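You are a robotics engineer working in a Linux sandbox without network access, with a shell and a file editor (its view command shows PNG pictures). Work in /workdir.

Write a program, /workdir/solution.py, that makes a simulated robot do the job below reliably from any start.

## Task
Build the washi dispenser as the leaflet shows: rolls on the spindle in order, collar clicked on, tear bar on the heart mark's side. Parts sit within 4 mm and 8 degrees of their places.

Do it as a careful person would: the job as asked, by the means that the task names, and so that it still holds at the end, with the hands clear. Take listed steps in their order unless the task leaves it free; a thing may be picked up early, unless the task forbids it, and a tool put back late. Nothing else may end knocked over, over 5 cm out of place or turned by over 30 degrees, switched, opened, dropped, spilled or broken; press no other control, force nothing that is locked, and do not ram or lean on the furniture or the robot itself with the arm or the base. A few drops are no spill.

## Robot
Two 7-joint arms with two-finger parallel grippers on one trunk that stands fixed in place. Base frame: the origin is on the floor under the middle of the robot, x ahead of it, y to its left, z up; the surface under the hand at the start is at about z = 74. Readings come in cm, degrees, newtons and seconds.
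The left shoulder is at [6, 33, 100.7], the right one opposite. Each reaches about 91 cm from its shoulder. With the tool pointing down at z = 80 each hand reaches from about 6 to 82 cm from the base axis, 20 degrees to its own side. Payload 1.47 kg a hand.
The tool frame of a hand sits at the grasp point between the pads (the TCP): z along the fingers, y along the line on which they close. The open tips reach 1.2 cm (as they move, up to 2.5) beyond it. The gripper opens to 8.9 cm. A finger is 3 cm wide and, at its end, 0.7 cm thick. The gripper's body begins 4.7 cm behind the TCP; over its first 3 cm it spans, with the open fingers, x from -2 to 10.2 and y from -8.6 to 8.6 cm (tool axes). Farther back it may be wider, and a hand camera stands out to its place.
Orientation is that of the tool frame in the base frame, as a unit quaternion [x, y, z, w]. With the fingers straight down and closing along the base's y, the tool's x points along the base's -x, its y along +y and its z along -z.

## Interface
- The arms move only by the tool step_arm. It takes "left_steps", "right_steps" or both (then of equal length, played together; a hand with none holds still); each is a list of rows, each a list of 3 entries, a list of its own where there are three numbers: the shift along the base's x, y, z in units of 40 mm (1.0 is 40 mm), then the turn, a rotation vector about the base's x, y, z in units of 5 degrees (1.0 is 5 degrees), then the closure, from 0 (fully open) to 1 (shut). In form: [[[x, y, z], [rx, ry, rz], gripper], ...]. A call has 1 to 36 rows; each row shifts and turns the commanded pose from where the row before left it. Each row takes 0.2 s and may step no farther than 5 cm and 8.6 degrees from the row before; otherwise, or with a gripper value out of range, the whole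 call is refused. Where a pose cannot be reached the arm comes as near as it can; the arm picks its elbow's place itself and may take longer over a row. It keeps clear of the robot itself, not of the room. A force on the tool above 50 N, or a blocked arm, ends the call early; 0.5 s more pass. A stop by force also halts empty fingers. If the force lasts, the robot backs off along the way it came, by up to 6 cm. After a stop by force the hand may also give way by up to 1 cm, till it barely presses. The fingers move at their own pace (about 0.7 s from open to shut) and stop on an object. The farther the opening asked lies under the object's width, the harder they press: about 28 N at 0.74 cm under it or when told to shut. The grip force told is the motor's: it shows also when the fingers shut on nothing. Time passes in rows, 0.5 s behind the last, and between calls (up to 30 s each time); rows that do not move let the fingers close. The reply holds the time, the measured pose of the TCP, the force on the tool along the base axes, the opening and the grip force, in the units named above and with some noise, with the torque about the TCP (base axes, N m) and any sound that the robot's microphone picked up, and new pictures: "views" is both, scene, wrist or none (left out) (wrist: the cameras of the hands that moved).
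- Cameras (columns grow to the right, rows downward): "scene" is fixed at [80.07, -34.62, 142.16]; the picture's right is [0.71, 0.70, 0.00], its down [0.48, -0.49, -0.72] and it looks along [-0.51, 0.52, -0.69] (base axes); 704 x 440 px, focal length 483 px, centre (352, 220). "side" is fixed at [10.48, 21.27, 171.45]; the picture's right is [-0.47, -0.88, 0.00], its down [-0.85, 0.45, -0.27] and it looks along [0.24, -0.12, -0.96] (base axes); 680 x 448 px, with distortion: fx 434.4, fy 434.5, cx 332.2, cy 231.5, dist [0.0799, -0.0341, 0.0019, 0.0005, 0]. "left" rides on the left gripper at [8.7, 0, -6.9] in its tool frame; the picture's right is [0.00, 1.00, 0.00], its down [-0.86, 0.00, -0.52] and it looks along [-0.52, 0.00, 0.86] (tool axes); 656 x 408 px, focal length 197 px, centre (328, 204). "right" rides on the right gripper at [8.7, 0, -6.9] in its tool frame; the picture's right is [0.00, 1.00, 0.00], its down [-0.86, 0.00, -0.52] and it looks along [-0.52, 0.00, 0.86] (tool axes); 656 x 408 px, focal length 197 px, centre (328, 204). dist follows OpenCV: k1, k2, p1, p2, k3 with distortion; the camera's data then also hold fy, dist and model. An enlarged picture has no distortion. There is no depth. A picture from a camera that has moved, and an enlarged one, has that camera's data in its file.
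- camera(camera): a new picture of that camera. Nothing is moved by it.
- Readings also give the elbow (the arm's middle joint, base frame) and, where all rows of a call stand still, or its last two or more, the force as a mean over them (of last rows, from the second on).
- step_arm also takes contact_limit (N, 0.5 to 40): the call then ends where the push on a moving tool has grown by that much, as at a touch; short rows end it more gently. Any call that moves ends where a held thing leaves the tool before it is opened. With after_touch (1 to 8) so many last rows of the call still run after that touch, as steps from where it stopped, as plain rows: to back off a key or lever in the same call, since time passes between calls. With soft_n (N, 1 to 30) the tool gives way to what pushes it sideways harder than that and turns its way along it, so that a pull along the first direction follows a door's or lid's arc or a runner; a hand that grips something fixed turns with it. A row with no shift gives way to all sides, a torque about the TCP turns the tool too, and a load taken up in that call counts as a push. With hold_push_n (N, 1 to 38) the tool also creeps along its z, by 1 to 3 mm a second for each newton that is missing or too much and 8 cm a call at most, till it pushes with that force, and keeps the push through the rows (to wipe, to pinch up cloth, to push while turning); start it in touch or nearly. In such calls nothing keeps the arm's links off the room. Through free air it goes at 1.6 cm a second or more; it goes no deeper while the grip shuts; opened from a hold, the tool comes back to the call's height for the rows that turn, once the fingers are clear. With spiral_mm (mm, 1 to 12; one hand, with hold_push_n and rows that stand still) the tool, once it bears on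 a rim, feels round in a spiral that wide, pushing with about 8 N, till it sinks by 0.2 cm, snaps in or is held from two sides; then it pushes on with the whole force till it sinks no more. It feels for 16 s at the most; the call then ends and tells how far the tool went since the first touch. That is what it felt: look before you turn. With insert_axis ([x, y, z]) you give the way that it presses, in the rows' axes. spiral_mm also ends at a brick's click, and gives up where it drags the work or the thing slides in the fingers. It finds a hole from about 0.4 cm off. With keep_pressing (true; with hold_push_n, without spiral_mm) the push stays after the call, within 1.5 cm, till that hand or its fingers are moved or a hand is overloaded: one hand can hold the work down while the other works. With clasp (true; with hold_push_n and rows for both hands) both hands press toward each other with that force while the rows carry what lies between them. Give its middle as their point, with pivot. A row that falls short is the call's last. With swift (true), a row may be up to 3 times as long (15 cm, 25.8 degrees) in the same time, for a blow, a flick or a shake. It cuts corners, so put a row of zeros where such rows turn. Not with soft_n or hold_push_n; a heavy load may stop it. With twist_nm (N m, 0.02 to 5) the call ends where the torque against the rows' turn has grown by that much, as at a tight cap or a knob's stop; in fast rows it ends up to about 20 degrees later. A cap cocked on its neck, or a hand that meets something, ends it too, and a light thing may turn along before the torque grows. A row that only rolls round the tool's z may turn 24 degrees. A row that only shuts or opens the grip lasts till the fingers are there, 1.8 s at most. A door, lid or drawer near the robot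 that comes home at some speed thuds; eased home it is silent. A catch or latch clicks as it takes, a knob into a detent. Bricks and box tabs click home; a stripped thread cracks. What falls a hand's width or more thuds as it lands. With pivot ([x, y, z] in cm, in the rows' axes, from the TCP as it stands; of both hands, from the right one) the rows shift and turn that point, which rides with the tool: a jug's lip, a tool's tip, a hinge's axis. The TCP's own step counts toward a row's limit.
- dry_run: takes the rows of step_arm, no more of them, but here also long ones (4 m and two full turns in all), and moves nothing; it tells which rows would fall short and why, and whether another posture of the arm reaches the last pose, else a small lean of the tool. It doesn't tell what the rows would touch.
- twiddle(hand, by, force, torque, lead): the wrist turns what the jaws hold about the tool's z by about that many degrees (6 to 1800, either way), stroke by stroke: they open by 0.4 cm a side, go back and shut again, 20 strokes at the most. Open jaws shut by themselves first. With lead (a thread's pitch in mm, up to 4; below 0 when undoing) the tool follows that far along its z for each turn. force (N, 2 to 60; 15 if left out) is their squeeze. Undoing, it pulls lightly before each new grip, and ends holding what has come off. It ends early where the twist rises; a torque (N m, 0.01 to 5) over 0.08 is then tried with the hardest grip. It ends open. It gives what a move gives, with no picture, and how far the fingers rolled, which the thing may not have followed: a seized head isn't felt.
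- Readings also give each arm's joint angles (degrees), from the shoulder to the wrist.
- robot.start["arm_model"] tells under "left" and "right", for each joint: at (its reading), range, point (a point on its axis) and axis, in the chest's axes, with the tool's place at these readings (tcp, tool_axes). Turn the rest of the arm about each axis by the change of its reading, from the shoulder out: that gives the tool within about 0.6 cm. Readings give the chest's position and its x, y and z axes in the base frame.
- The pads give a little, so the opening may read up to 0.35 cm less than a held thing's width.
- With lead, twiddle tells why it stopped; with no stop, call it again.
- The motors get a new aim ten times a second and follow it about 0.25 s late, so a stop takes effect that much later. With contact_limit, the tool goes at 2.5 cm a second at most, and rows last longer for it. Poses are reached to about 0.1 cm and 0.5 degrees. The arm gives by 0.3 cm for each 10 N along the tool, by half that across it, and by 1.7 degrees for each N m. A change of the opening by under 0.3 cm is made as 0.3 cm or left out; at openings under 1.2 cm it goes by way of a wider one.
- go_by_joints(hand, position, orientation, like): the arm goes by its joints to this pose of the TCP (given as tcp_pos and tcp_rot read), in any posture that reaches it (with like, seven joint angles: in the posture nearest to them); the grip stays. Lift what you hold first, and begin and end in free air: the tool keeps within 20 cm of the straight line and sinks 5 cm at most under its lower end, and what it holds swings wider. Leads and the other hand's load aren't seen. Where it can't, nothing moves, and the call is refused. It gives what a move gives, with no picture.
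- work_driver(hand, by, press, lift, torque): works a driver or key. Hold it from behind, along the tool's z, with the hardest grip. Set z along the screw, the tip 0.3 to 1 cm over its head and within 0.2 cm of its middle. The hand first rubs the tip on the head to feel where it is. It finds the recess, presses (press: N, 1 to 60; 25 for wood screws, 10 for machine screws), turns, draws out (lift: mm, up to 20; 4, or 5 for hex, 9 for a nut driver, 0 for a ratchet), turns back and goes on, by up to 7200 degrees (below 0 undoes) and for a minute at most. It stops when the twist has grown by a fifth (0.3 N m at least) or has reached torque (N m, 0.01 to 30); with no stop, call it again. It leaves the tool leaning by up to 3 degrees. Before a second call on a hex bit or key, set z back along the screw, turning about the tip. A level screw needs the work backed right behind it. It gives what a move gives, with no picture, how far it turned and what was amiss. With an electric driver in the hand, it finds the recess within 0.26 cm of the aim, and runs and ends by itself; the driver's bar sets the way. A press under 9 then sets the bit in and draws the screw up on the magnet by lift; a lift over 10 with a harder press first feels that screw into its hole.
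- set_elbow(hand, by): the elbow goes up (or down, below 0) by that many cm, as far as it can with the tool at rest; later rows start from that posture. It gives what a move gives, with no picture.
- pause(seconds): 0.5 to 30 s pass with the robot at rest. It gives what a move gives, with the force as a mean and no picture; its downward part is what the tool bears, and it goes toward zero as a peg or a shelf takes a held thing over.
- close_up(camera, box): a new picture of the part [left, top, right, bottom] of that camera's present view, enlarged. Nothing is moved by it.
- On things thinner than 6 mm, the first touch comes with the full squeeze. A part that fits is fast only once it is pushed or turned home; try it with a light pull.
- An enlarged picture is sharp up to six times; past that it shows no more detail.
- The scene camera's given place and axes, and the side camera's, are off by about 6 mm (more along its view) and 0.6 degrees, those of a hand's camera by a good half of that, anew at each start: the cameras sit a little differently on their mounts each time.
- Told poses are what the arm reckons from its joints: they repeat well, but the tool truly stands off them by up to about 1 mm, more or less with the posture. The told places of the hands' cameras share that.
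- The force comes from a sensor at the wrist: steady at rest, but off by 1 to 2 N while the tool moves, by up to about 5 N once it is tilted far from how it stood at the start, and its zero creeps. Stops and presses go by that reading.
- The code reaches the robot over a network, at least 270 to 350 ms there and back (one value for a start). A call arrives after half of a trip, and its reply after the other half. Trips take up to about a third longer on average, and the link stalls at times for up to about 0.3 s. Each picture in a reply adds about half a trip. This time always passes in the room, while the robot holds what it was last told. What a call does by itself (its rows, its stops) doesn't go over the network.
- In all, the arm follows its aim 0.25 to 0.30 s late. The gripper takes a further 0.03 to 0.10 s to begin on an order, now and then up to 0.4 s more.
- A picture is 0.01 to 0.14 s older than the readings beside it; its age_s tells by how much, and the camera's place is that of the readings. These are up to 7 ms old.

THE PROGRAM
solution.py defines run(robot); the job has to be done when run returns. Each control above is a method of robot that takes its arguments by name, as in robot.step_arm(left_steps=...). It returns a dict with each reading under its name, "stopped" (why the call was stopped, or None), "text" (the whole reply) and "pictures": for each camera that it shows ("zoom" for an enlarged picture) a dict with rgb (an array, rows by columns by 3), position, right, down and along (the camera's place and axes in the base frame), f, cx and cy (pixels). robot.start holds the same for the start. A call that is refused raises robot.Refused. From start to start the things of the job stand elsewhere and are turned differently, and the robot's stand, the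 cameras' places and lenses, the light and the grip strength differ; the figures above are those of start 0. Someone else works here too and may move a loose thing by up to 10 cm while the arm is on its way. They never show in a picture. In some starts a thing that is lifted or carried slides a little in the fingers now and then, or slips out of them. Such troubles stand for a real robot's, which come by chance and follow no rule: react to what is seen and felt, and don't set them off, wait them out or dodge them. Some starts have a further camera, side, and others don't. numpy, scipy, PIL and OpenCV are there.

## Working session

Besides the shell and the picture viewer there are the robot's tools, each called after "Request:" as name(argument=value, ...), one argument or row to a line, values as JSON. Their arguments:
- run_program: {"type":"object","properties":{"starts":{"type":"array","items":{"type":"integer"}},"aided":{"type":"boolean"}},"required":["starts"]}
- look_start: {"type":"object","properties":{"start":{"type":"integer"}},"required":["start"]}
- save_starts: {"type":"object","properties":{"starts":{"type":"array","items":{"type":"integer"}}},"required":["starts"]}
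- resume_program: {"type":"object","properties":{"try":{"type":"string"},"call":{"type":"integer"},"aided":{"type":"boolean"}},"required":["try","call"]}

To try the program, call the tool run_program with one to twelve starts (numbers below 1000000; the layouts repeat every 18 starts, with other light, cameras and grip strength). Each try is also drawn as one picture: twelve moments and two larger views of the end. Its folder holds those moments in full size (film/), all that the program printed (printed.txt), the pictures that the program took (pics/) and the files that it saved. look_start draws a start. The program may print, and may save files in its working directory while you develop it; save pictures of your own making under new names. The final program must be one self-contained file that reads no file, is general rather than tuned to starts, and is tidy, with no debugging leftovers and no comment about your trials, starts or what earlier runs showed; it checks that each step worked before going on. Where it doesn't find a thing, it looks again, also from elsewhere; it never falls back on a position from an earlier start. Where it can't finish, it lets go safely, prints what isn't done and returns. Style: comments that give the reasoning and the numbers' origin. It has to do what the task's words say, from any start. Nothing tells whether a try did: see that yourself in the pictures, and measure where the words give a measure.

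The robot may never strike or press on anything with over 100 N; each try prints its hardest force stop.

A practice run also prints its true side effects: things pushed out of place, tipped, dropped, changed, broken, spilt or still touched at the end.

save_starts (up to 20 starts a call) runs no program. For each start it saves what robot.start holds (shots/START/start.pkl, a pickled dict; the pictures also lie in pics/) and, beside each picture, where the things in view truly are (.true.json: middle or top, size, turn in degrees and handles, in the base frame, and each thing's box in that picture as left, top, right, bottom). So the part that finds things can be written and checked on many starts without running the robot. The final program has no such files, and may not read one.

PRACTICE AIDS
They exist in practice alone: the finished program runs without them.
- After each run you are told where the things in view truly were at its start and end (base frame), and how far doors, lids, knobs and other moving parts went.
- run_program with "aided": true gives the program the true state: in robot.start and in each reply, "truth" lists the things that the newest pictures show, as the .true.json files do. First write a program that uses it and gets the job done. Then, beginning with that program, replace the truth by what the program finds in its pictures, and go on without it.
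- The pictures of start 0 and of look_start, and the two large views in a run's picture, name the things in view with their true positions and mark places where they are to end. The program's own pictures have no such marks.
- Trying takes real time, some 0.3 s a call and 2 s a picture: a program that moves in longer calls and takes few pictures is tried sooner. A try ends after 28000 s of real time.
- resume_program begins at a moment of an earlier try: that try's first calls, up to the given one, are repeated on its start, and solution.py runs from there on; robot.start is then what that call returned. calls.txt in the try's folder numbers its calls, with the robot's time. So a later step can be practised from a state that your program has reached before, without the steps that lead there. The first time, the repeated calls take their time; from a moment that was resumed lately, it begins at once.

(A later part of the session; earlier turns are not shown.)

```bash
cd /workdir; cat src/10_geometry.py src/20_parts.py
```

```text
import copy
import functools
import heapq
import itertools

import cv2
import numpy as np
from scipy.optimize import linear_sum_assignment
from scipy.spatial.transform import Rotation

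# ------------------------------------------------------------------ frames
# Lengths are in cm and angles in degrees. A pose is a 4 x 4 matrix.

X, Y, Z = np.eye(3)


def unit(v):
    return v / np.maximum(np.linalg.norm(v, axis=-1, keepdims=True), 1e-9)


def turn(rotvec):
    return Rotation.from_rotvec(np.array(rotvec, float), degrees=True).as_matrix()


def rotvec(R):
    return Rotation.from_matrix(R[:3, :3]).as_rotvec(degrees=True)


def pose(position=(0, 0, 0), R=np.eye(3)):
    T = np.eye(4)
    T[:3, :3], T[:3, 3] = R, position
    return T


def inv(T):
    return pose(-T[:3, :3].T @ T[:3, 3], T[:3, :3].T)


def carry(T, points):
    """Points of the frame T, told in the frame in which T is given."""
    return np.asarray(points, float) @ T[:3, :3].T + T[:3, 3]


def shifted(T, by):
    return pose(by) @ T


def nudged(T, change):
    """T after a shift and a turn (six numbers) in its own axes."""
    return T @ pose(change[:3], turn(change[3:6]))


def angle(a, b):
    return np.degrees(np.arccos(np.clip(unit(a) @ unit(b), -1, 1)))


def heading(v):
    return np.degrees(np.arctan2(v[1], v[0]))


def swing(a, b):
    """The shortest turn that takes direction a to direction b."""
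    axis = np.cross(a, b)
    return turn(angle(a, b) * unit(axis if np.linalg.norm(axis) > 1e-9 else np.cross(a, X + 0.1 * Y)))


def apart(A, B):
    """Distance and angle between two poses."""
    return np.linalg.norm(A[:3, 3] - B[:3, 3]), np.linalg.norm(rotvec(inv(A) @ B))


def between(A, B, share):
    return pose(A[:3, 3] + share * (B[:3, 3] - A[:3, 3]),
                turn(share * rotvec(B[:3, :3] @ A[:3, :3].T)) @ A[:3, :3])


def span(low, high, step):
    """Evenly spaced values from low to high, at most a step apart."""
    return np.linspace(low, high, int(np.ceil((high - low) / step - 1e-9)) + 1)


# ------------------------------------------------------------------ shapes

class Shape:
    """A rigid thing: convex solids (for occlusion and clearance) and the edges that a camera sees.

    An edge point has a tangent and, where one side of it is always the brighter one, a direction
    toward that side. Round parts also have tubes, whose outline depends on where the camera is.
    """

    def __init__(self, spacing=0.15):
        self.spacing = spacing
        self.planes, self.firsts = np.zeros((0, 4)), []     # outward normal and offset; each solid's first
        self.wire = np.zeros((0, 3))                        # points along the solids' own edges
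        self.edges, self.tubes = np.zeros((0, 9)), []

    def prism(self, outline, low, high, axes=(0, 1, 2)):
        """The hull of an outline in the first two of the axes, drawn out along the third."""
        a = cv2.convexHull(np.float32(outline))[:, 0].astype(float)
        b = np.roll(a, -1, 0)
        n = unit((b - a) @ [[0, -1], [1, 0]])
        order = np.argsort(axes)
        normals = np.vstack([np.c_[n, np.zeros(len(n))], Z, -Z])[:, order]
        step = 3 * self.spacing
        rim = np.vstack([np.linspace(p, q, int(np.linalg.norm(q - p) / step) + 1, False) for p, q in zip(a, b)])
        wire = [np.c_[rim, np.full(len(rim), z)] for z in (low, high)]
        wire += [np.c_[a, np.full(len(a), z)] for z in span(low, high, step)[1:-1]]
        return self.solids(np.c_[normals, np.r_[(n * a).sum(1), high, -low]], [0], np.vstack(wire)[:, order])

    def solids(self, planes, firsts, wire):
        self.firsts = self.firsts + [len(self.planes) + first for first in firsts]
        self.planes, self.wire = np.vstack([self.planes, planes]), np.vstack([self.wire, wire])
        self.middle = (self.wire.min(0) + self.wire.max(0)) / 2
        self.radius = np.linalg.norm(self.wire - self.middle, axis=1).max()
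        return self

    def box(self, x, y, z):
        return self.prism(list(itertools.product(x, y)), *z)

    def rod(self, radius, low, high, outlined=True):
        t = np.linspace(0, 2 * np.pi, 20, endpoint=False)
        if outlined:
            self.tubes.append((radius, low, high))
        return self.prism(radius * np.c_[np.cos(t), np.sin(t)], low, high)

    def line(self, a, b, bright=(0, 0, 0)):
        a, b = np.array(a, float), np.array(b, float)
        count = max(2, round(np.linalg.norm(b - a) / self.spacing))
        points = a + np.outer((np.arange(count) + 0.5) / count, b - a)
        self.edges = np.vstack([self.edges, np.c_[points, np.tile(np.r_[unit(b - a), bright], (count, 1))]])
        return self

    def frame(self, x, y, z, bright=0):
        """A level rectangle; bright is 1 if it is brighter outside, -1 if inside."""
        c = np.array([(x[0], y[0], z), (x[1], y[0], z), (x[1], y[1], z), (x[0], y[1], z)], float)
        for a, b in zip(c, np.roll(c, -1, 0)):
            self.line(a, b, bright * unit(np.cross(b - a, Z)))
        return self

    def circle(self, radius, z, bright=0):
        t = np.linspace(0, 2 * np.pi, max(24, round(2 * np.pi * radius / self.spacing)), endpoint=False)
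        out = np.c_[np.cos(t), np.sin(t), 0 * t]
        self.edges = np.vstack([self.edges, np.c_[radius * out + z * Z, np.cross(Z, out), bright * out]])
        return self

    def joined(self, other, T):
        """This shape with another one set at T in it. Outlines of round parts are kept only about z."""
        both, R = copy.copy(self), T[:3, :3]
        normals = other.planes[:, :3] @ R.T
        both.solids(np.c_[normals, other.planes[:, 3] + normals @ T[:3, 3]], other.firsts, carry(T, other.wire))
        both.edges = np.vstack([self.edges, np.c_[carry(T, other.edges[:, :3]), other.edges[:, 3:6] @ R.T,
                                                  other.edges[:, 6:] @ R.T]])
        if R[2, 2] > 0.99:
            both.tubes = self.tubes + [(radius, low + T[2, 3], high + T[2, 3]) for radius, low, high in other.tubes]
        return both

    def outline(self, eye):
        """The edge points that show from eye (in the shape's frame), with the tubes' outlines."""
        # The markings on a face run together where it is seen at a graze.
        facing = np.abs((np.cross(self.edges[:, 3:6], self.edges[:, 6:]) * unit(eye - self.edges[:, :3])).sum(1))
        rows, distance = [self.edges[(facing > 0.2) | ~self.edges[:, 6:].any(1)]], np.hypot(eye[0], eye[1])
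        for radius, low, high in self.tubes:
            if distance > 1.5 * radius:
                z = span(low, high, self.spacing)[1:-1]
                for side in (-1, 1):
                    t = np.arctan2(eye[1], eye[0]) + side * np.arccos(radius / distance)
                    row = [radius * np.cos(t), radius * np.sin(t), 0, 0, 0, 1, 0, 0, 0]
                    rows.append(row + np.outer(z, np.eye(9)[2]))
        rows = np.vstack(rows)
        return rows[~self.hides(rows[:, :3], eye, -0.012)]

    def hides(self, points, eye, grow):
        """Which of the points the solids, grown by that much, hide from eye."""
        room = self.planes[:, 3] + grow - points @ self.planes[:, :3].T
        rate = (eye - points) @ self.planes[:, :3].T
        rate[np.abs(rate) < 1e-9] = 1e-9
        enter = np.maximum.reduceat(np.where(rate < 0, room / rate, 0), self.firsts, 1)
        leave = np.minimum.reduceat(np.where(rate > 0, room / rate, 1), self.firsts, 1)
        return (np.maximum(enter, 0) < np.minimum(leave, 1)).any(1)

    def distance(self, points):
        """Distance of each point from the solids; a little short near their corners."""
        beyond = points @ self.planes[:, :3].T - self.planes[:, 3]
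        return np.maximum.reduceat(beyond, self.firsts, 1).min(1)


def gap(these, those, enough=3.0):
    """The least distance between two lists of (shape, pose), counted no farther than enough."""
    for (a, A), (b, B) in itertools.product(these, those):
        a_in_b = inv(B) @ A
        if b.distance(carry(a_in_b, [a.middle]))[0] > a.radius + enough:
            continue
        for one, other, T in ((a, b, a_in_b), (b, a, inv(a_in_b))):
            points = carry(T, one.wire)
            points = points[((points - other.middle) ** 2).sum(1) < (other.radius + enough) ** 2]
            if len(points):
                enough = min(enough, other.distance(points).min())
        if enough < 0:
            break
    return enough


def in_sight(points, eye, screens):
    """Which of the points none of the screens, a list of (shape, pose), hides from eye."""
    seen = np.ones(len(points), bool)
    for shape, T in screens:
        back = inv(T)
        ends, start = carry(back, points[seen]), carry(back, eye)
        rays = unit(ends - start)
        if (np.linalg.norm(np.cross(rays, shape.middle - start), axis=1) < shape.radius).any():
            seen[seen] = ~shape.hides(ends, start, 0.04)
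    return seen


def cheapest(candidates):
    """Best-first search; returns the best candidate's result, or None.

    A candidate is a generator that yields the costs it runs into, test by test, and returns its result.
    So the slow tests are spent on the promising ones alone.
    """
    heap = [(0.0, k, candidate) for k, candidate in enumerate(candidates)]
    while heap:
        cost, k, candidate = heapq.heappop(heap)
        try:
            cost += next(candidate)
        except StopIteration as end:
            return end.value
        if cost < np.inf:
            heapq.heappush(heap, (cost, k, candidate))
    return None


# ------------------------------------------------------------------ the kit
# All measures of the kit were taken from calibrated close-ups of its parts.

TABLE_Z = 74.0          # given with the robot
BOARD_Z = TABLE_Z + 1   # the kit's board is 1 cm thick

# Spindle: z runs from the flange to the long pin, the origin is in the middle.
PIN_END, FLANGE_FOOT, FLANGE_TOP, BARREL_END = 6.5, -5.15, -3.95, 3.95
PIN_R, BARREL_R, FLANGE_R = 0.4, 1.52, 1.9
SPINDLE = (Shape().rod(PIN_R, -PIN_END + 0.05, FLANGE_FOOT).rod(FLANGE_R, FLANGE_FOOT + 0.06, FLANGE_TOP - 0.06)
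           .rod(BARREL_R, FLANGE_TOP, BARREL_END - 0.2).rod(BARREL_R - 0.2, FLANGE_TOP, BARREL_END, False)
           .rod(PIN_R, BARREL_END, PIN_END - 0.05)
           .circle(FLANGE_R, FLANGE_FOOT + 0.06).circle(FLANGE_R, FLANGE_TOP - 0.06)
           .circle(BARREL_R, BARREL_END - 0.2).circle(BARREL_R - 0.2, BARREL_END)
           .circle(PIN_R - 0.03, PIN_END - 0.02).circle(PIN_R - 0.03, 0.02 - PIN_END))

# Roll and collar: z is the axis. A roll's white core shows as a bright ring on both faces.
ROLL_R, ROLL_H, COLLAR_R, COLLAR_H = 2.1, 1.5, 1.9, 1.2
ROLL = Shape().rod(ROLL_R, -ROLL_H / 2, ROLL_H / 2)
COLLAR = Shape().rod(COLLAR_R, -0.5, 0.5).rod(COLLAR_R - 0.1, -COLLAR_H / 2, COLLAR_H / 2, False)
for face in (-1, 1):
    ROLL.circle(1.55, face * 0.75, 1).circle(1.70, face * 0.75, -1).circle(ROLL_R, face * 0.75)
    COLLAR.circle(0.43, face * 0.6, 1).circle(1.8, face * 0.6, -1).circle(COLLAR_R, face * 0.5)

# Cheek: a 0.6 cm plate in the x-z plane, the origin at the root of its tab, the bar's slit toward -x.
TAB, CHEEK_T, CHEEK_TOP = 1.45, 0.6, 5.3
NOTCH_X, NOTCH_Z, SLIT_X, SLIT_Z, SLIT_TOP = 1.35, 3.6, -3.05, 2.22, 3.5
CHEEK_OUTLINE = [(-2.5, 0), (-4.25, 0), (-4.25, 3.27), (-4.0, 3.5), (-3.36, 3.5), (-3.21, 3.3), (-3.21, 2.22),
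                 (-2.88, 2.22), (-2.88, 3.3), (-2.68, 3.56), (-0.45, 5.3), (0.62, 5.3), (0.92, 4.8), (0.92, 3.6),
                 (1.78, 3.6), (1.78, 4.8), (2.08, 5.3), (3.16, 5.3), (4.35, 3.2), (4.35, 0), (2.5, 0),
                 (2.5, -1.3), (2.37, -1.45), (-2.37, -1.45), (-2.5, -1.3)]
CHEEK = Shape()
for piece in (CHEEK_OUTLINE[1:6] + [(-3.21, 0)], CHEEK_OUTLINE[8:13] + [(0.92, 0), (-2.88, 0)],
              CHEEK_OUTLINE[15:20] + [(1.78, 0)], CHEEK_OUTLINE[20:] + [(-2.5, 2.22), (2.5, 2.22)],
              [(-4.25, 0), (-4.25, 2.22), (0, 3.6), (1.78, 3.6), (4.35, 0)]):
    CHEEK.prism(piece, -CHEEK_T / 2, CHEEK_T / 2, (0, 2, 1))
for (x0, z0), (x1, z1) in zip(CHEEK_OUTLINE, np.roll(CHEEK_OUTLINE, -1, 0)):
    for y in (-CHEEK_T / 2, CHEEK_T / 2):
        CHEEK.line((x0, y, z0), (x1, y, z1))
    CHEEK.line((x0, -0.24, z0), (x0, 0.24, z0))

# Tear bar: long in x, thin in y, the origin in the middle.
BAR_L, BAR_T, BAR_H = 12.8, 0.3, 2.2
BAR = Shape().box((-6.4, 6.4), (-0.15, 0.15), (-1.1, 1.1))
for face in (-1, 1):
    BAR.frame((-6.4, 6.4), (-0.15, 0.15), face * 1.1)
    for y in (-0.15, 0.15):
        BAR.line((face * 6.4, y, -1.1), (face * 6.4, y, 1.1))

# Base: the origin in the middle of its top, the heart on its -x side, a slot for a cheek at each end.
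BASE_H, SLOT_Y = 2.0, 5.55
BASE = Shape(0.25).box((-5.2, 5.2), (-7.2, 7.2), (-BASE_H, -0.04)).frame((-5.2, 5.2), (-7.2, 7.2), 0, -1)
for y in (-SLOT_Y, SLOT_Y):
    BASE.frame((-2.52, 2.52), (y - 0.32, y + 0.32), -0.04, 1)

# The stand, whose hole holds the spindle upright; the origin in the middle of its top.
STAND = Shape().box((-2.5, 2.5), (-2.5, 2.5), (-1.8, -0.06)).frame((-2.49, 2.49), (-2.49, 2.49), -0.01)
STAND.circle(0.43, -0.06, 1)

# The board with the stand, the cheeks' rack and the bar's rests; the origin in the middle of its top.
STAND_ON_BOARD = pose((10, -5.5, 1.8))
RACK_SLOTS = [pose((x, 19.5, 1.75), turn(-90 * Z)) for x in (-3, -9)]
BAR_REST = pose((6.5, 19, 1.5), turn(90 * Z))
HOLDERS = [Shape(0.25).box(x, y, (0, top)) for x, y, top in
           (((-11, -1), (15, 24), 1.7), ((4.5, 8.5), (14.2, 15.8), 1.3), ((4.5, 8.5), (22.2, 23.8), 1.3))]
BOARD = (Shape(0.5).box((-15, 15), (-28, 28), (-1, 0)).frame((-15, 15), (-28, 28), 0)
         .frame((-11, -1), (15, 24), 1.7).frame((7.5, 12.5), (-8, -3), 1.8))

# The leaflet, a sheet 42 cm wide that leans back by 30 degrees; the origin in the middle of its foot.
LEAFLET = Shape(0.6).prism([(0, 0), (15.3, 26.5), (19.3, 0)], -21, 21, (0, 2, 1))
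LEAFLET.line((0, -21, 0.3), (0, 21, 0.3))
for y in (-21, 21):
    LEAFLET.line((0, y, 0), (11.5, y, 20))

# The table, and the room to leave to other people's things beside the board's far corners.
TABLE = Shape(20).box((0, 120), (-80, 80), (TABLE_Z - 5, TABLE_Z))
NEIGHBOURS = [Shape(0.6).box((8, 35), (31, 55), (-1, 9)), Shape(0.6).box((9, 30), (-52, -30.5), (-1, 3.5))]

# The leaflet's steps 2 to 6, from the flange up, with each roll's colour relative to its white core.
ROLL_COLOURS = {"pink": (1.0, 0.58, 0.75), "teal": (0.22, 0.66, 0.64), "orange": (1.0, 0.58, 0.24),
                "purple": (0.52, 0.32, 0.80), "black": (0.22, 0.22, 0.24)}
```

```bash
cd /workdir; cat src/30_vision.py
```

```text
# ------------------------------------------------------------------ seeing
# Things are found by their edges: a shape's edge points are projected into a picture, and its
# pose is changed till they lie on the picture's edges. That holds under any light and colour cast.

class View:
    """A hand camera's picture, with the camera's pose and what stood in front of it at the time."""

    def __init__(self, picture, mount, screens=()):
        axes = np.c_[picture["right"], picture["down"], picture["along"]]
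        self.told = pose(picture["position"], Rotation.from_matrix(axes).as_matrix())
        self.pose = self.told @ mount
        self.f = picture["f"]
        self.centre = np.array([picture["cx"], picture["cy"]]) - 0.5
        self.screens = list(screens)
        self.rgb = cv2.GaussianBlur(np.float32(picture["rgb"]), (0, 0), 0.8)
        self.size = np.array(self.rgb.shape[1::-1])
        self.slopes = [cv2.Sobel(self.rgb, cv2.CV_32F, k, 1 - k, scale=1 / 8) for k in (1, 0)]
        # Most of a picture is plain, so the median slope is its grain.
        self.faint = 1.0 + 2 * np.median(np.linalg.norm(self.slopes[0], axis=2))

    @property
    def eye(self):
        return self.pose[:3, 3]

    def project(self, points):
        q = carry(inv(self.pose), points)
        return self.f * q[..., :2] / np.maximum(q[..., 2:], 0.1) + self.centre

    def shows(self, points, others=()):
        """Which of the points are in the picture and not hidden."""
        pixels = self.project(points)
        seen = ((pixels > 3) & (pixels < self.size - 4)).all(1)
        seen[seen] = in_sight(points[seen], self.eye, self.screens + list(others))
        return seen

    def colours(self, points):
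        return sample(self.rgb, self.project(points)[None])[0]

    def trace(self, shape, T, others=None):
        """A shape's edge points (in its own frame), their pixels, normals and brighter sides."""
        edges = shape.outline(carry(inv(T), self.eye))
        if others is not None:
            edges = edges[self.shows(carry(T, edges[:, :3]), others)]
        pixels, ahead, beside = (self.project(carry(T, edges[:, :3] + 0.01 * step))
                                 for step in (0, edges[:, 3:6], edges[:, 6:]))
        normals = unit(ahead - pixels) @ [[0, 1], [-1, 0]]
        bright = np.sign(((beside - pixels) * normals).sum(1)) * edges[:, 6:].any(1)
        return edges[:, :3], pixels, normals, bright

    def pull(self, points, normals):
        """How many pixels each point moves along its normal for a cm of each direction."""
        q = carry(inv(self.pose), points)
        inward = -(q[:, :2] * normals).sum(1) / q[:, 2]
        return (self.f / q[:, 2:] * np.c_[normals, inward]) @ self.pose[:3, :3].T

    def peaks(self, pixels, normals, bright, reach):
        """Strength (0 to 1) and exact offset of the edges found along each normal, a column a pixel."""
        steps = np.arange(-reach - 1, reach + 2)
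        tangents = normals @ [[0, -1], [1, 0]]
        rays = pixels[:, None] + steps[:, None] * normals[:, None]
        gx, gy = (sum(sample(g, rays + k * tangents[:, None]) for k in (-1.5, 0, 1.5)) / 3 for g in self.slopes)
        across, along = (gx * d[:, :1, None] + gy * d[:, 1:, None] for d in (normals, tangents))
        size = np.linalg.norm(across, axis=2) * (bright[:, None] * across.sum(2) >= 0)
        before, here, after = size[:, :-2], size[:, 1:-1], size[:, 2:]
        clear = np.maximum(here - 1.5 * np.linalg.norm(along, axis=2)[:, 1:-1] - 0.5 * self.faint, 0)
        strength = clear / (clear + self.faint) * (here > before) * (here >= after)
        return strength, steps[1:-1] + 0.5 * (before - after) / np.minimum(before - 2 * here + after, -1e-6)

    def edge_maps(self, slack, known):
        """For 16 directions of slope, and then for 8 of either sign: is there such an edge nearby?

        The edges of the known things, a list of (shape, pose), are left out.
        """
        maps = np.zeros((24,) + self.rgb.shape[:2], np.float32)
        unknown = np.ones(self.rgb.shape[:2], np.uint8)
        for shape, T in known:
            hull = cv2.convexHull(np.int32(self.project(carry(T, shape.wire)).clip(-5000, 5000)))
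            cv2.fillConvexPoly(unknown, hull, 0)
            cv2.polylines(unknown, [hull], True, 0, 5)
        for k in range(8):
            c, s = np.float32([np.cos(k * np.pi / 8), np.sin(k * np.pi / 8)])
            across, along = c * self.slopes[0] + s * self.slopes[1], c * self.slopes[1] - s * self.slopes[0]
            clear = np.maximum(np.linalg.norm(across, axis=2) - 2 * np.linalg.norm(along, axis=2) - self.faint, 0)
            maps[16 + k] = unknown * clear / (clear + 3 * self.faint)
            maps[k] = maps[16 + k] * (across.sum(2) > 0)
            maps[8 + k] = maps[16 + k] - maps[k]
        disc = cv2.getStructuringElement(cv2.MORPH_ELLIPSE, (2 * round(slack) + 1,) * 2)
        maps = np.array([cv2.GaussianBlur(cv2.dilate(m, disc), (0, 0), max(slack / 2, 0.5)) for m in maps])
        maps -= 0.7 * maps[16:].mean(0)     # a pattern has edges of all directions and speaks for nothing
        maps[:, [0, -1]] = maps[:, :, [0, -1]] = 0
        return maps


def sample(image, pixels):
    return cv2.remap(image, np.float32(pixels), None, cv2.INTER_LINEAR, borderMode=cv2.BORDER_REPLICATE)


def propose(view, shape, stances, area, count, step=0.3, known=()):
    """The likeliest poses, with scores, of a shape that stands in one of its stances somewhere in an area.

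    A stance is a pose at x = y = 0; the area is (x from, x to, y from, y to).
    """
    maps = view.edge_maps(0.8 * step * view.f / (view.eye[2] - BOARD_Z), known)
    width, height = view.size
    lens = np.array([[view.f, 0, view.centre[0]], [0, view.f, view.centre[1]], [0, 0, 1]]) @ inv(view.pose)[:3]
    found = []
    # Within a cell of some 10 cm a thing shows the same sides, so its edges are worked out once a cell.
    xs, ys = span(area[0], area[1], 36 * step), span(area[2], area[3], 36 * step)
    for x, y in itertools.product(zip(xs, xs[1:]), zip(ys, ys[1:])):
        places = np.array(list(itertools.product(np.arange(*x, step), np.arange(*y, step), [0])))
        places = places[view.shows(places + (BOARD_Z + 1) * Z)]
        if not len(places):
            continue
        moves = np.float32(places @ lens[:, :3].T)
        scores = []
        for stance in stances:
            points, _, normals, bright = view.trace(shape, shifted(stance, places.mean(0)))
            some = np.linspace(0, len(points) - 1, 70).astype(int)
            slope = np.round(np.arctan2(normals[:, 1], normals[:, 0]) * 8 / np.pi).astype(int)
            layer = np.where(bright == 0, 16 + slope % 8, (slope + 8 * (bright < 0)) % 16)[some]
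            at = np.float32(carry(stance, points[some]) @ lens[:, :3].T + lens[:, 3])
            u, v, w = (moves[:, k, None] + at[:, k] for k in range(3))
            w = np.maximum(w, 0.1)
            u, v = (u / w + 0.5).clip(0, width - 1).astype(np.int32), (v / w + 0.5).clip(0, height - 1).astype(np.int32)
            scores.append(maps.ravel()[(layer * height + v) * width + u].mean(1))
        scores = np.array(scores)
        for _ in range(5):
            stance, place = np.unravel_index(scores.argmax(), scores.shape)
            found.append((scores[stance, place], shifted(stances[stance], places[place])))
            scores[:, np.linalg.norm(places - places[place], axis=1) < 6 * step] = -1
    return distinct(found, 5 * step)[:count]


def distinct(found, spacing):
    """Of a list of (score, pose), the best one in each spot, best first."""
    best = []
    for score, T in sorted(found, key=lambda item: -item[0]):
        if all(np.linalg.norm(T[:2, 3] - B[:2, 3]) > spacing for _, B in best):
            best.append((score, T))
    return best


class Fit:
    """A shape's pose, as guessed and then as the pictures tell it.

    doubt holds the guess's standard deviations: three shifts and three turns in the given axes
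    (the base frame's if left out) about the given point (the shape's origin if left out).
    """

    def __init__(self, shape, guess, doubt, axes=np.eye(3), about=None):
        self.shape, self.guess, self.doubt = shape, guess, np.array(doubt, float)
        self.frame = pose(guess[:3, 3] if about is None else about, axes)
        self.change = np.zeros(6)
        self.matches = []       # for each view: the view, edge points, and the pixels, normals and weights found
        self.count = 0          # how many edge points were in view
        self.score = 0.0        # how much of the shape's edges the pictures bear out, 0 to 1

    @property
    def pose(self):
        return nudged(self.frame, self.change) @ inv(self.frame) @ self.guess

    def leverage(self, view, points, normals):
        """Pixels along the normals for a unit of each of the six changes."""
        at = carry(self.pose, points)
        return wrench(nudged(self.frame, self.change), at, view.pull(at, normals))

    def search(self, views, others, wide):
        """Try many changes, ever closer round the best ones, for the one that lies on most edges."""
        levers, strengths = [], []
        for view in views:
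            points, pixels, normals, bright = view.trace(self.shape, self.pose, others)
            if len(points):
                levers.append(self.leverage(view, points, normals))
                strengths.append(view.peaks(pixels, normals, bright, 90)[0])
        if not levers:
            return
        some = slice(None, None, 1 + sum(map(len, levers)) // 250)
        lever, strength = np.vstack(levers)[some], np.float32(np.vstack(strengths)[some])
        strength[:, [0, -1]] = 0
        doubt = self.doubt * wide
        spread = np.sqrt(((lever * doubt) ** 2).sum(1).mean())
        random = np.random.default_rng(0)
        best = np.zeros((1, 6))
        for blur in np.geomspace(np.clip(spread / 4, 1.2, 12), 1.2, 5):
            soft = np.zeros_like(strength)
            for k in range(-int(2 * blur), int(2 * blur) + 1):
                soft = np.maximum(soft, np.roll(strength, k, 1) * np.exp(-0.5 * (k / blur) ** 2))
            soft[:, [0, -1]] = 0
            scatter = np.linalg.inv(lever.T @ lever / len(lever) / spread ** 2 * (len(best) > 1) + np.diag(doubt ** -2))
            tries = best[random.integers(len(best), size=4000)]
            tries = np.vstack([best, tries + random.normal(size=tries.shape) @ np.linalg.cholesky(scatter).T])
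            columns = (tries @ lever.T + 90.5).clip(0, 180).astype(int)
            scores = soft[np.arange(len(soft)), columns].mean(1) - 0.004 * (((self.change + tries) / self.doubt) ** 2).sum(1)
            best, spread = tries[np.argsort(-scores)[:25]], 1.5 * blur
        self.change = self.change + best[0]

    def match(self, views, others, slack):
        """Pair each edge point with the picture's edge that is strongest and nearest."""
        self.matches, scores = [], []
        for view in views:
            points, pixels, normals, bright = view.trace(self.shape, self.pose, others)
            if len(points):
                strength, offset = view.peaks(pixels, normals, bright, int(3 * slack))
                worth = strength * np.exp(-0.5 * (offset / slack) ** 2)
                pick = np.arange(len(points)), worth.argmax(1)
                self.matches.append((view, points, pixels + offset[pick].clip(-20, 20)[:, None] * normals,
                                     normals, worth[pick]))
                scores.append(worth[pick])
        self.count = sum(map(len, scores))
        self.score = np.concatenate(scores).sum() / max(self.count, 40) if scores else 0.0

    def settle(self, views, others=()):
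        """Search twice, once with shifts alone at first, which is surer where the turn is about right."""
        start, results = self.change, []
        for first in (np.array([1, 1, 1, 0.1, 0.1, 0.1]), 1):
            self.change = start
            for wide in (first, 0.4):
                self.search(views, others, wide)
            for slack in (2.5, 1.8, 1.3):
                self.match(views, others, slack)
                adjust([self])
            self.match(views, others, 1.3)
            results.append((self.score, self.change))
        self.change = max(results, key=lambda result: result[0])[1]
        self.match(views, others, 1.3)
        return self


def wrench(frame, points, pulls):
    """Carry the pulls at points over to shifts (cm) and turns (degrees) of a frame in its own axes."""
    pulls = pulls @ frame[:3, :3]
    return np.c_[pulls, np.radians(np.cross(carry(inv(frame), points), pulls))]


def adjust(fits, loose=(), view_doubt=1.0, mount_doubt=1e-6):
    """Least squares over the fits' matches; returns the change of the loose views' common mount.

    The loose views' poses may give, each by view_doubt and all together by mount_doubt. So things that
    show in one picture are measured against each other, free of the camera's own error.
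    """
    doubt = np.concatenate([fit.doubt for fit in fits] + [np.ones(6) * view_doubt] * len(loose)
                           + [np.ones(6) * mount_doubt])
    x = np.concatenate([fit.change for fit in fits] + [np.zeros(6 * len(loose) + 6)])
    first = [view.pose for view in loose]
    for step in range(10 if loose else 3):
        normal, gradient = np.diag(doubt ** -2), x / doubt ** 2
        for k, fit in enumerate(fits):
            for view, points, pixels, normals, weights in fit.matches:
                at = carry(fit.pose, points)
                miss = ((view.project(at) - pixels) * normals).sum(1)
                J = np.zeros((len(at), len(x)))
                J[:, 6 * k:6 * k + 6] = fit.leverage(view, points, normals)
                if view in loose:
                    j = 6 * (len(fits) + loose.index(view))
                    J[:, j:j + 6] = J[:, -6:] = -wrench(view.pose, at, view.pull(at, normals))
                # Far misses count for little, once loose views have had a few rounds to move into place.
                weights = weights / (1 + (miss / (30 if loose and step < 3 else 0.8)) ** 2)
                normal += J.T @ (weights[:, None] * J)
                gradient += J.T @ (weights * miss)
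        x -= np.linalg.solve(normal, gradient)
        changes = x.reshape(-1, 6)
        for fit, change in zip(fits, changes):
            fit.change = change.copy()
        for view, T, change in zip(loose, first, changes[len(fits):]):
            view.pose = nudged(nudged(T, changes[-1]), change)
    return nudged(np.eye(4), x[-6:])


def best_fit(fits, views, others=()):
    return max((fit.settle(views, others) for fit in fits), key=lambda fit: fit.score)
```

```bash
cd /workdir; cat src/40_arm.py src/45_kinds.py
```

```text
# ------------------------------------------------------------------ the arms

class Trouble(Exception):
    """A step went wrong in a way that another try, after a new look, may mend."""


DOWN = np.diag([-1.0, 1.0, -1.0])      # fingers straight down, the camera on the robot's side
OPEN = 8.9                             # the gripper's full opening
CAMERA_AT = np.array([8.7, 0, -6.9])   # in the tool frame


def tip(width):
    """How far the fingertips reach beyond the TCP: they ride on 5.5 cm links (measured by touch)."""
    return np.sqrt(5.5 ** 2 - (width / 2 - 0.85) ** 2) - 2.98


@functools.lru_cache(None)
def fingers(width):
    """Pads with rounded corners, their backs and the linkage, as pictures of the hand show them."""
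    shape, end, y = Shape(0.12), tip(width), width / 2
    pad = [(s * x, end - z) for s in (-1, 1) for x, z in ((1.2, 0), (1.5, 0.3), (1.5, 4))]
    linkage = [(y + 0.1, end - 4), (y + 1.4, end - 3.7), (5.3 + 0.42 * width, -3.8 - 0.33 * width),
               (4.9, -9), (min(y + 0.1, 3.3), -4.8)]
    for side in (-1, 1):
        shape.prism(pad, *sorted((side * y, side * (y + 0.7))), (0, 2, 1))
        shape.box((-0.9, 0.9), (side * y, side * (y + 1.35)), (end - 4.3, end - 0.8))
        shape.prism([(side * a, b) for a, b in linkage], -1.4, 1.4, (1, 2, 0))
    return shape


PALM = (Shape(0.3).prism([(-2.2, -4.7), (2.2, -4.7), (3.8, -15), (-3.8, -15)], -5, 5, (0, 2, 1))
        .box((-5.5, -3), (-2, 2), (-12, -7.7)).box((-4.5, 4.5), (-5.3, 5.3), (-22, -15)))
CAMERA = (Shape(0.3).prism([(7.3, -7.5), (9.4, -6.1), (10.9, -8.5), (8.6, -9.9)], -1.5, 1.5, (0, 2, 1))
          .prism([(3.4, -11.4), (8, -8.3), (8.6, -9.4), (3.4, -12.8)], -0.6, 0.6, (0, 2, 1)))
LINK_R = 6.5    # no link of the arm is thicker


def hand_at(T, width):
    return [(fingers(round(float(np.clip(width, 0, OPEN)), 1)), T), (PALM, T), (CAMERA, T)]


class Kinematics:
    """The arm's joints after robot.start["arm_model"]; angles in radians in here."""

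    def __init__(self, model, chest):
        self.zero = np.radians(model["at"])
        self.low, self.high = np.radians(model["range"]).T
        self.points = carry(chest, model["point"])
        self.axes = unit(np.array(model["axis"]) @ chest[:3, :3].T)
        self.tool = chest @ pose(model["tcp"], Rotation.from_matrix(np.transpose(model["tool_axes"])).as_matrix())

    def forward(self, q):
        """The tool's pose, and each joint's point and axis."""
        R, t, points, axes = np.eye(3), np.zeros(3), [], []
        for point, axis, own in zip(self.points, self.axes,
                                    Rotation.from_rotvec(self.axes * (q - self.zero)[:, None]).as_matrix()):
            points.append(R @ point + t)
            axes.append(R @ axis)
            R = R @ own
            t = points[-1] - R @ point
        return pose(t, R) @ self.tool, np.array(points), np.array(axes)

    def links(self, q):
        """Points along the upper arm, the forearm and the wrist."""
        points = self.forward(q)[1][[1, 3, 5, 6]]
        return np.vstack([np.linspace(a, b, n) for a, b, n in zip(points, points[1:], (5, 8, 3))])

    def solve(self, T, q, tidy):
        """Joints near q for the pose T, and how nimble the arm is there; tidy keeps the elbow upright."""
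        for _ in range(40):
            now, points, axes = self.forward(q)
            # A radian counts as 20 cm, about the hand's length.
            error = np.r_[T[:3, 3] - now[:3, 3], 20 * np.radians(rotvec(T[:3, :3] @ now[:3, :3].T))]
            J = np.vstack([np.cross(axes, now[:3, 3] - points).T, 20 * axes.T])
            back = J.T @ np.linalg.inv(J @ J.T + 0.3 * np.eye(6))
            spare = np.linalg.svd(J)[2][-1]
            step = back @ error - tidy * spare * (spare @ (q * [0, 0, 0.9, 0, 0.1, 0, 0]))
            q = q + step * min(1, 0.5 / max(np.abs(step).max(), 1e-9))
            if np.abs(step).max() < 0.003:
                break
        if tidy:
            q = (q + np.pi) % (2 * np.pi) - np.pi
        margin = np.minimum(q - self.low, self.high - q).min()
        if np.linalg.norm(error) > 0.15 or margin < np.radians(9 if tidy else 4):
            return None, 0
        return q, np.linalg.svd(J)[1][-1]

    def posture(self, T, also=()):
        """Joints for T from which straight moves to the other poses are easy, and that posture's cost."""
        wrist = T[:3, 3] - 20 * T[:3, 2] - self.points[0]
        if np.linalg.norm(wrist) > 74:      # beyond the stretched arm
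            return None, np.inf
        for twist in (0, 80, -80):
            seed = np.radians([heading(wrist) * self.axes[0, 2], 0, 0, 110, twist, 60, 0])
            q, nimble = self.solve(T, seed, 1)
            for other in also:
                if q is not None:
                    there, nimble_there = self.solve(other, q, 0)
                    nimble = min(nimble, nimble_there if there is not None and np.abs(there - q).max() < 0.8 else 0)
            if q is not None and nimble > 3 and abs(q[2]) < 1 and abs(q[4]) < 2.3:
                return q, 8 / nimble + 0.3 * abs(q[4]) + 0.2 * max(0, abs(q[6]) - 2)
        return None, np.inf


class Arm:
    """One arm: its readings, what it holds, and the moves that the job is made of."""

    def __init__(self, robot, side):
        self.robot, self.side = robot, side
        start = robot.start
        self.kin = Kinematics(start["arm_model"][side], pose(start["chest position"], np.transpose(start["chest axes"])))
        self.mount = np.eye(4)                  # the camera's true pose in its told one
        self.load = self.hold = None            # the held part, and its pose in the tool frame
        self.closure = 0.0
        self.read(start)
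        self.aim = self.tool
        picture = start["pictures"][side]
        self.lens = picture["f"], np.array([picture["cx"], picture["cy"]]), np.array(picture["rgb"].shape[1::-1])
        self.camera = inv(self.tool) @ View(picture, self.mount).told
        # At rest the hand hangs high and well to its own side, out of the other one's way.
        self.rest = self.kin.posture(pose(self.kin.points[0] * (1, 1.25, 1) + (22, 0, 8), turn(180 * Z) @ DOWN))[0]

    def read(self, reply):
        self.reply = reply
        self.tool = pose(reply[self.side + "_tcp_pos"], Rotation.from_quat(reply[self.side + "_tcp_rot"]).as_matrix())
        self.joints = np.radians(reply[self.side + "_joint angles"])
        self.width = reply[self.side + "_gripper_width"]
        if self.load:
            self.load.pose = self.tool @ self.hold
            if self.width < self.load_width - min(0.45, self.load_width / 2):
                part, self.load = self.load, None
                part.lose()
                self.aim = self.tool
                raise Trouble(f"the {part.name} has left the fingers")

    def take(self, part, hold):
        self.load, self.hold, self.load_width = part, hold, self.width
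        part.pose = self.tool @ hold

    def shapes(self, T=None, width=None):
        """The hand with its load, as it stands or as it would at T."""
        T = self.tool if T is None else T
        return hand_at(T, width or self.width) + ([(self.load.shape, T @ self.hold)] if self.load else [])

    def rows(self, rows, **options):
        self.read(self.robot.step_arm(**{self.side + "_steps": rows}, **options))
        if self.reply["stopped"]:
            self.aim = self.tool
        return not self.reply["stopped"]

    def still(self, count):
        return [[[0, 0, 0], [0, 0, 0], self.closure]] * count

    def line(self, T, pace=1.5, **options):
        """Go straight to T at pace cm a row; tells whether the move ran to its end."""
        shift, twist = T[:3, 3] - self.aim[:3, 3], rotvec(T[:3, :3] @ self.aim[:3, :3].T)
        count = int(max(np.linalg.norm(shift) / pace, np.linalg.norm(twist) / 4)) + 1
        rows = [[(shift / count / 4).tolist(), (twist / count / 5).tolist(), self.closure]] * count
        self.aim = T
        return all(self.rows(rows[k:k + 36], **options) for k in range(0, count, 36))

    def move(self, T, pace=1.5, **options):
        """A straight move that has to arrive."""
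        arrived = self.line(T, pace, **options)
        distance, off = apart(self.tool, T)
        if not arrived or distance > 0.5 or off > 3:
            self.aim = self.tool
            raise Trouble(f"the {self.side} hand was stopped {distance:.1f} cm short")

    def swing_to(self, q, splits=2):
        """Go by the joints; a move that the robot refuses is tried in halves."""
        T = self.kin.forward(q)[0]
        try:
            reply = self.robot.go_by_joints(hand=self.side, position=T[:3, 3].tolist(), like=np.degrees(q).tolist(),
                                            orientation=Rotation.from_matrix(T[:3, :3]).as_quat().tolist())
        except self.robot.Refused as refusal:
            if not splits:
                raise Trouble(f"the {self.side} arm can't go there: {refusal}")
            self.swing_to((self.joints + q) / 2, splits - 1)
            return self.swing_to(q, splits - 1)
        self.read(reply)
        self.aim = self.tool
        if apart(self.tool, T)[0] > 1:
            raise Trouble(f"the {self.side} arm was stopped on its way")

    def open_to(self, width):
        self.closure = float(np.clip(1 - width / OPEN, 0, 1))
        self.rows(self.still(2))

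    def vantage(self, target, azimuth, elevation, distance, aim):
        """The tool's pose that shows the target aim degrees above the picture's middle, clear of the fingers."""
        eye = target + distance * turn(azimuth * Z) @ turn(-elevation * Y) @ X
        tilt = 90 - elevation + aim - angle(self.camera[:3, 2], Z)
        R = turn((azimuth + 180) * Z) @ turn(-tilt * Y) @ DOWN
        return pose(eye - R @ self.camera[:3, 3], R)

    def frame_round(self, points):
        """The box of the camera's picture that holds the points; it is sharp up to six times enlarged."""
        f, centre, size = self.lens
        q = carry(inv(self.tool @ self.camera @ self.mount), points)
        pixels = (f * q[:, :2] / np.maximum(q[:, 2:], 1) + centre).clip(0, size)
        share = np.clip((np.ptp(pixels, axis=0) / size).max(), 1 / 6, 1)
        corner = ((pixels.min(0) + pixels.max(0) - share * size) / 2).clip(0, size * (1 - share))
        return [int(round(v)) for v in np.r_[corner, corner + share * size]]


# ------------------------------------------------------------------ how parts lie and are held

class Grasp:
    """A way to hold a part: the tool's pose in the part's frame, with a cost that ranks it.

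    The pads close along y on a point of the part. The fingers point along -z, leaning by pitch about y.
    They go so far that their lowest corner is reach beyond that point, measured along beyond.
    """

    def __init__(self, cost, width, point, pitch, reach, beyond=-Z, turned=False):
        self.cost, self.width = cost, width
        R = turn(pitch * Y) @ turn(180 * turned * Z) @ DOWN
        corners = np.array([(side * x, 0, tip(width) - z) for side in (-1, 1) for x, z in ((1.2, 0), (1.5, 0.3))])
        # The point lies on the pads' middle line, shifted toward the corner that goes farthest.
        middle = np.array([np.clip(3 * beyond @ R[:, 0], -0.6, 0.6), 0, 0])
        back = (((corners - middle) @ R.T @ beyond).max() - reach) / (beyond @ R[:, 2])
        self.tool = pose(point - R @ (middle + back * Z), R)


class Kind:
    """What the search and the planner need to know of a kind of part."""

    def __init__(self, shape, stances, grasps, round_=False, turns=(np.eye(3),), sure=0.55):
        self.shape, self.stances, self.round, self.sure = shape, stances, round_, sure
        self.turns = [pose(R=R) for R in turns]         # the turns that leave it as it is, but for spins
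        self.spins = [pose(R=turn(a * Z)) for a in range(0, 360, 15 if round_ else 360)]
        self.grasps = [grasp for grasp in grasps
                       if gap(hand_at(grasp.tool, grasp.width + 0.4), [(shape, np.eye(4))]) > 0.1]

    def fit(self, shape, T, shift, tilt):
        """A fit from the guess T; a round part's spin can't be seen and stays as it is."""
        return Fit(shape, T, [shift] * 3 + [tilt, tilt, 0.01 if self.round else tilt], T[:3, :3])

    def nearest(self, now, place):
        """Of the poses that amount to place, the one that takes the least turning from now."""
        options = [place @ S for S in self.turns]
        if self.round:
            options = [pose(T[:3, 3], swing(now[:3, 2], T[:3, 2]) @ now[:3, :3]) for T in options]
        return min(options, key=lambda T: apart(now, T)[1])


def stances(height, lean, headings=(0,), floors=(BOARD_Z,)):
    return [pose((floor + height) * Z, turn(a * Z) @ turn(lean)) for floor in floors for a in headings]


FLOORS, UPRIGHT = (TABLE_Z, BOARD_Z), 0 * Z


def disc(shape, radius, height):
    """A roll or the collar: flat, tipped over the board's edge or on its rim. The tips stay 0.3 cm short of
    its lower face, which keeps them off the board and off the roll below."""
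    lying = (stances(height / 2, UPRIGHT, floors=FLOORS) + stances(0.5, 26 * Y, range(0, 360, 45))
             + stances(radius - 0.4, 90 * Y, range(0, 180, 15)))
    grasps = [Grasp(abs(pitch) / 6, 2 * radius, 0 * Z, pitch, height / 2 - 0.3) for pitch in (0, 20, -20, 45, -45)]
    return Kind(shape, lying, grasps, True, (np.eye(3), turn(180 * X)), 0.62)


def rod_grasps(cost, radius, stations, pitches, reach):
    """Grasps across a round thing, from beside it or nearly end on, with the camera on either side."""
    return [Grasp(cost + abs(station - stations[0]) / 5 + ((pitch - 45) / 25) ** 2, 2 * radius, station * Z, pitch,
                  *((reach, -X) if pitch > 30 else (0.8, -Z)), turned)
            for station in stations for pitch in pitches for turned in (False, True)]


ROLLS, COLLARS = disc(ROLL, ROLL_R, ROLL_H), disc(COLLAR, COLLAR_R, COLLAR_H)

# A lying spindle rests on its flange and its barrel's end, 3 degrees off level.
SPINDLES = Kind(SPINDLE, stances(1.4, 93 * Y, range(0, 360, 5)) + stances(PIN_END, UPRIGHT, floors=FLOORS),
                rod_grasps(0, BARREL_R, (0.5, 2.3, -1.5), (0, 20, 35, 45, 55, 70), 1.0)
                + rod_grasps(1.5, PIN_R, (5.6,), (0, 20, 35, 45, 55), 0.6), True, sure=0.42)

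# On the loaded spindle the rolls have play along the barrel, so only their common outline is relied on.
LOADED = SPINDLE.joined(Shape().rod(ROLL_R, FLANGE_TOP + 0.1, BARREL_END - 0.1), np.eye(4))
LOADED = LOADED.joined(COLLAR, pose((BARREL_END + COLLAR_H / 2) * Z))
LOADEDS = Kind(LOADED, stances(ROLL_R - 0.4, 90 * Y, range(0, 360, 5)),
               rod_grasps(0, ROLL_R, (0, -1.2, 1.2), (35, 45, 55, 65, 85), 1.4), True, sure=0.42)

CHEEKS = Kind(CHEEK, stances(-0.2, 90 * X, range(0, 360, 8)) + stances(-0.2, -90 * X, range(0, 360, 8)),
              [Grasp(abs(pitch) / 20, CHEEK_T, 3 * Z, pitch, 0.8, turned=turned)
               for pitch in (0, 20, -20) for turned in (False, True)], sure=0.45)

BARS = Kind(BAR, stances(-0.35, 90 * X, range(0, 180, 4)),
            [Grasp(abs(pitch) / 20, BAR_T, 0 * Z, pitch, 0.5) for pitch in (0, 20, -20)],
            turns=(np.eye(3), turn(180 * X), turn(180 * Y), turn(180 * Z)), sure=0.45)
```

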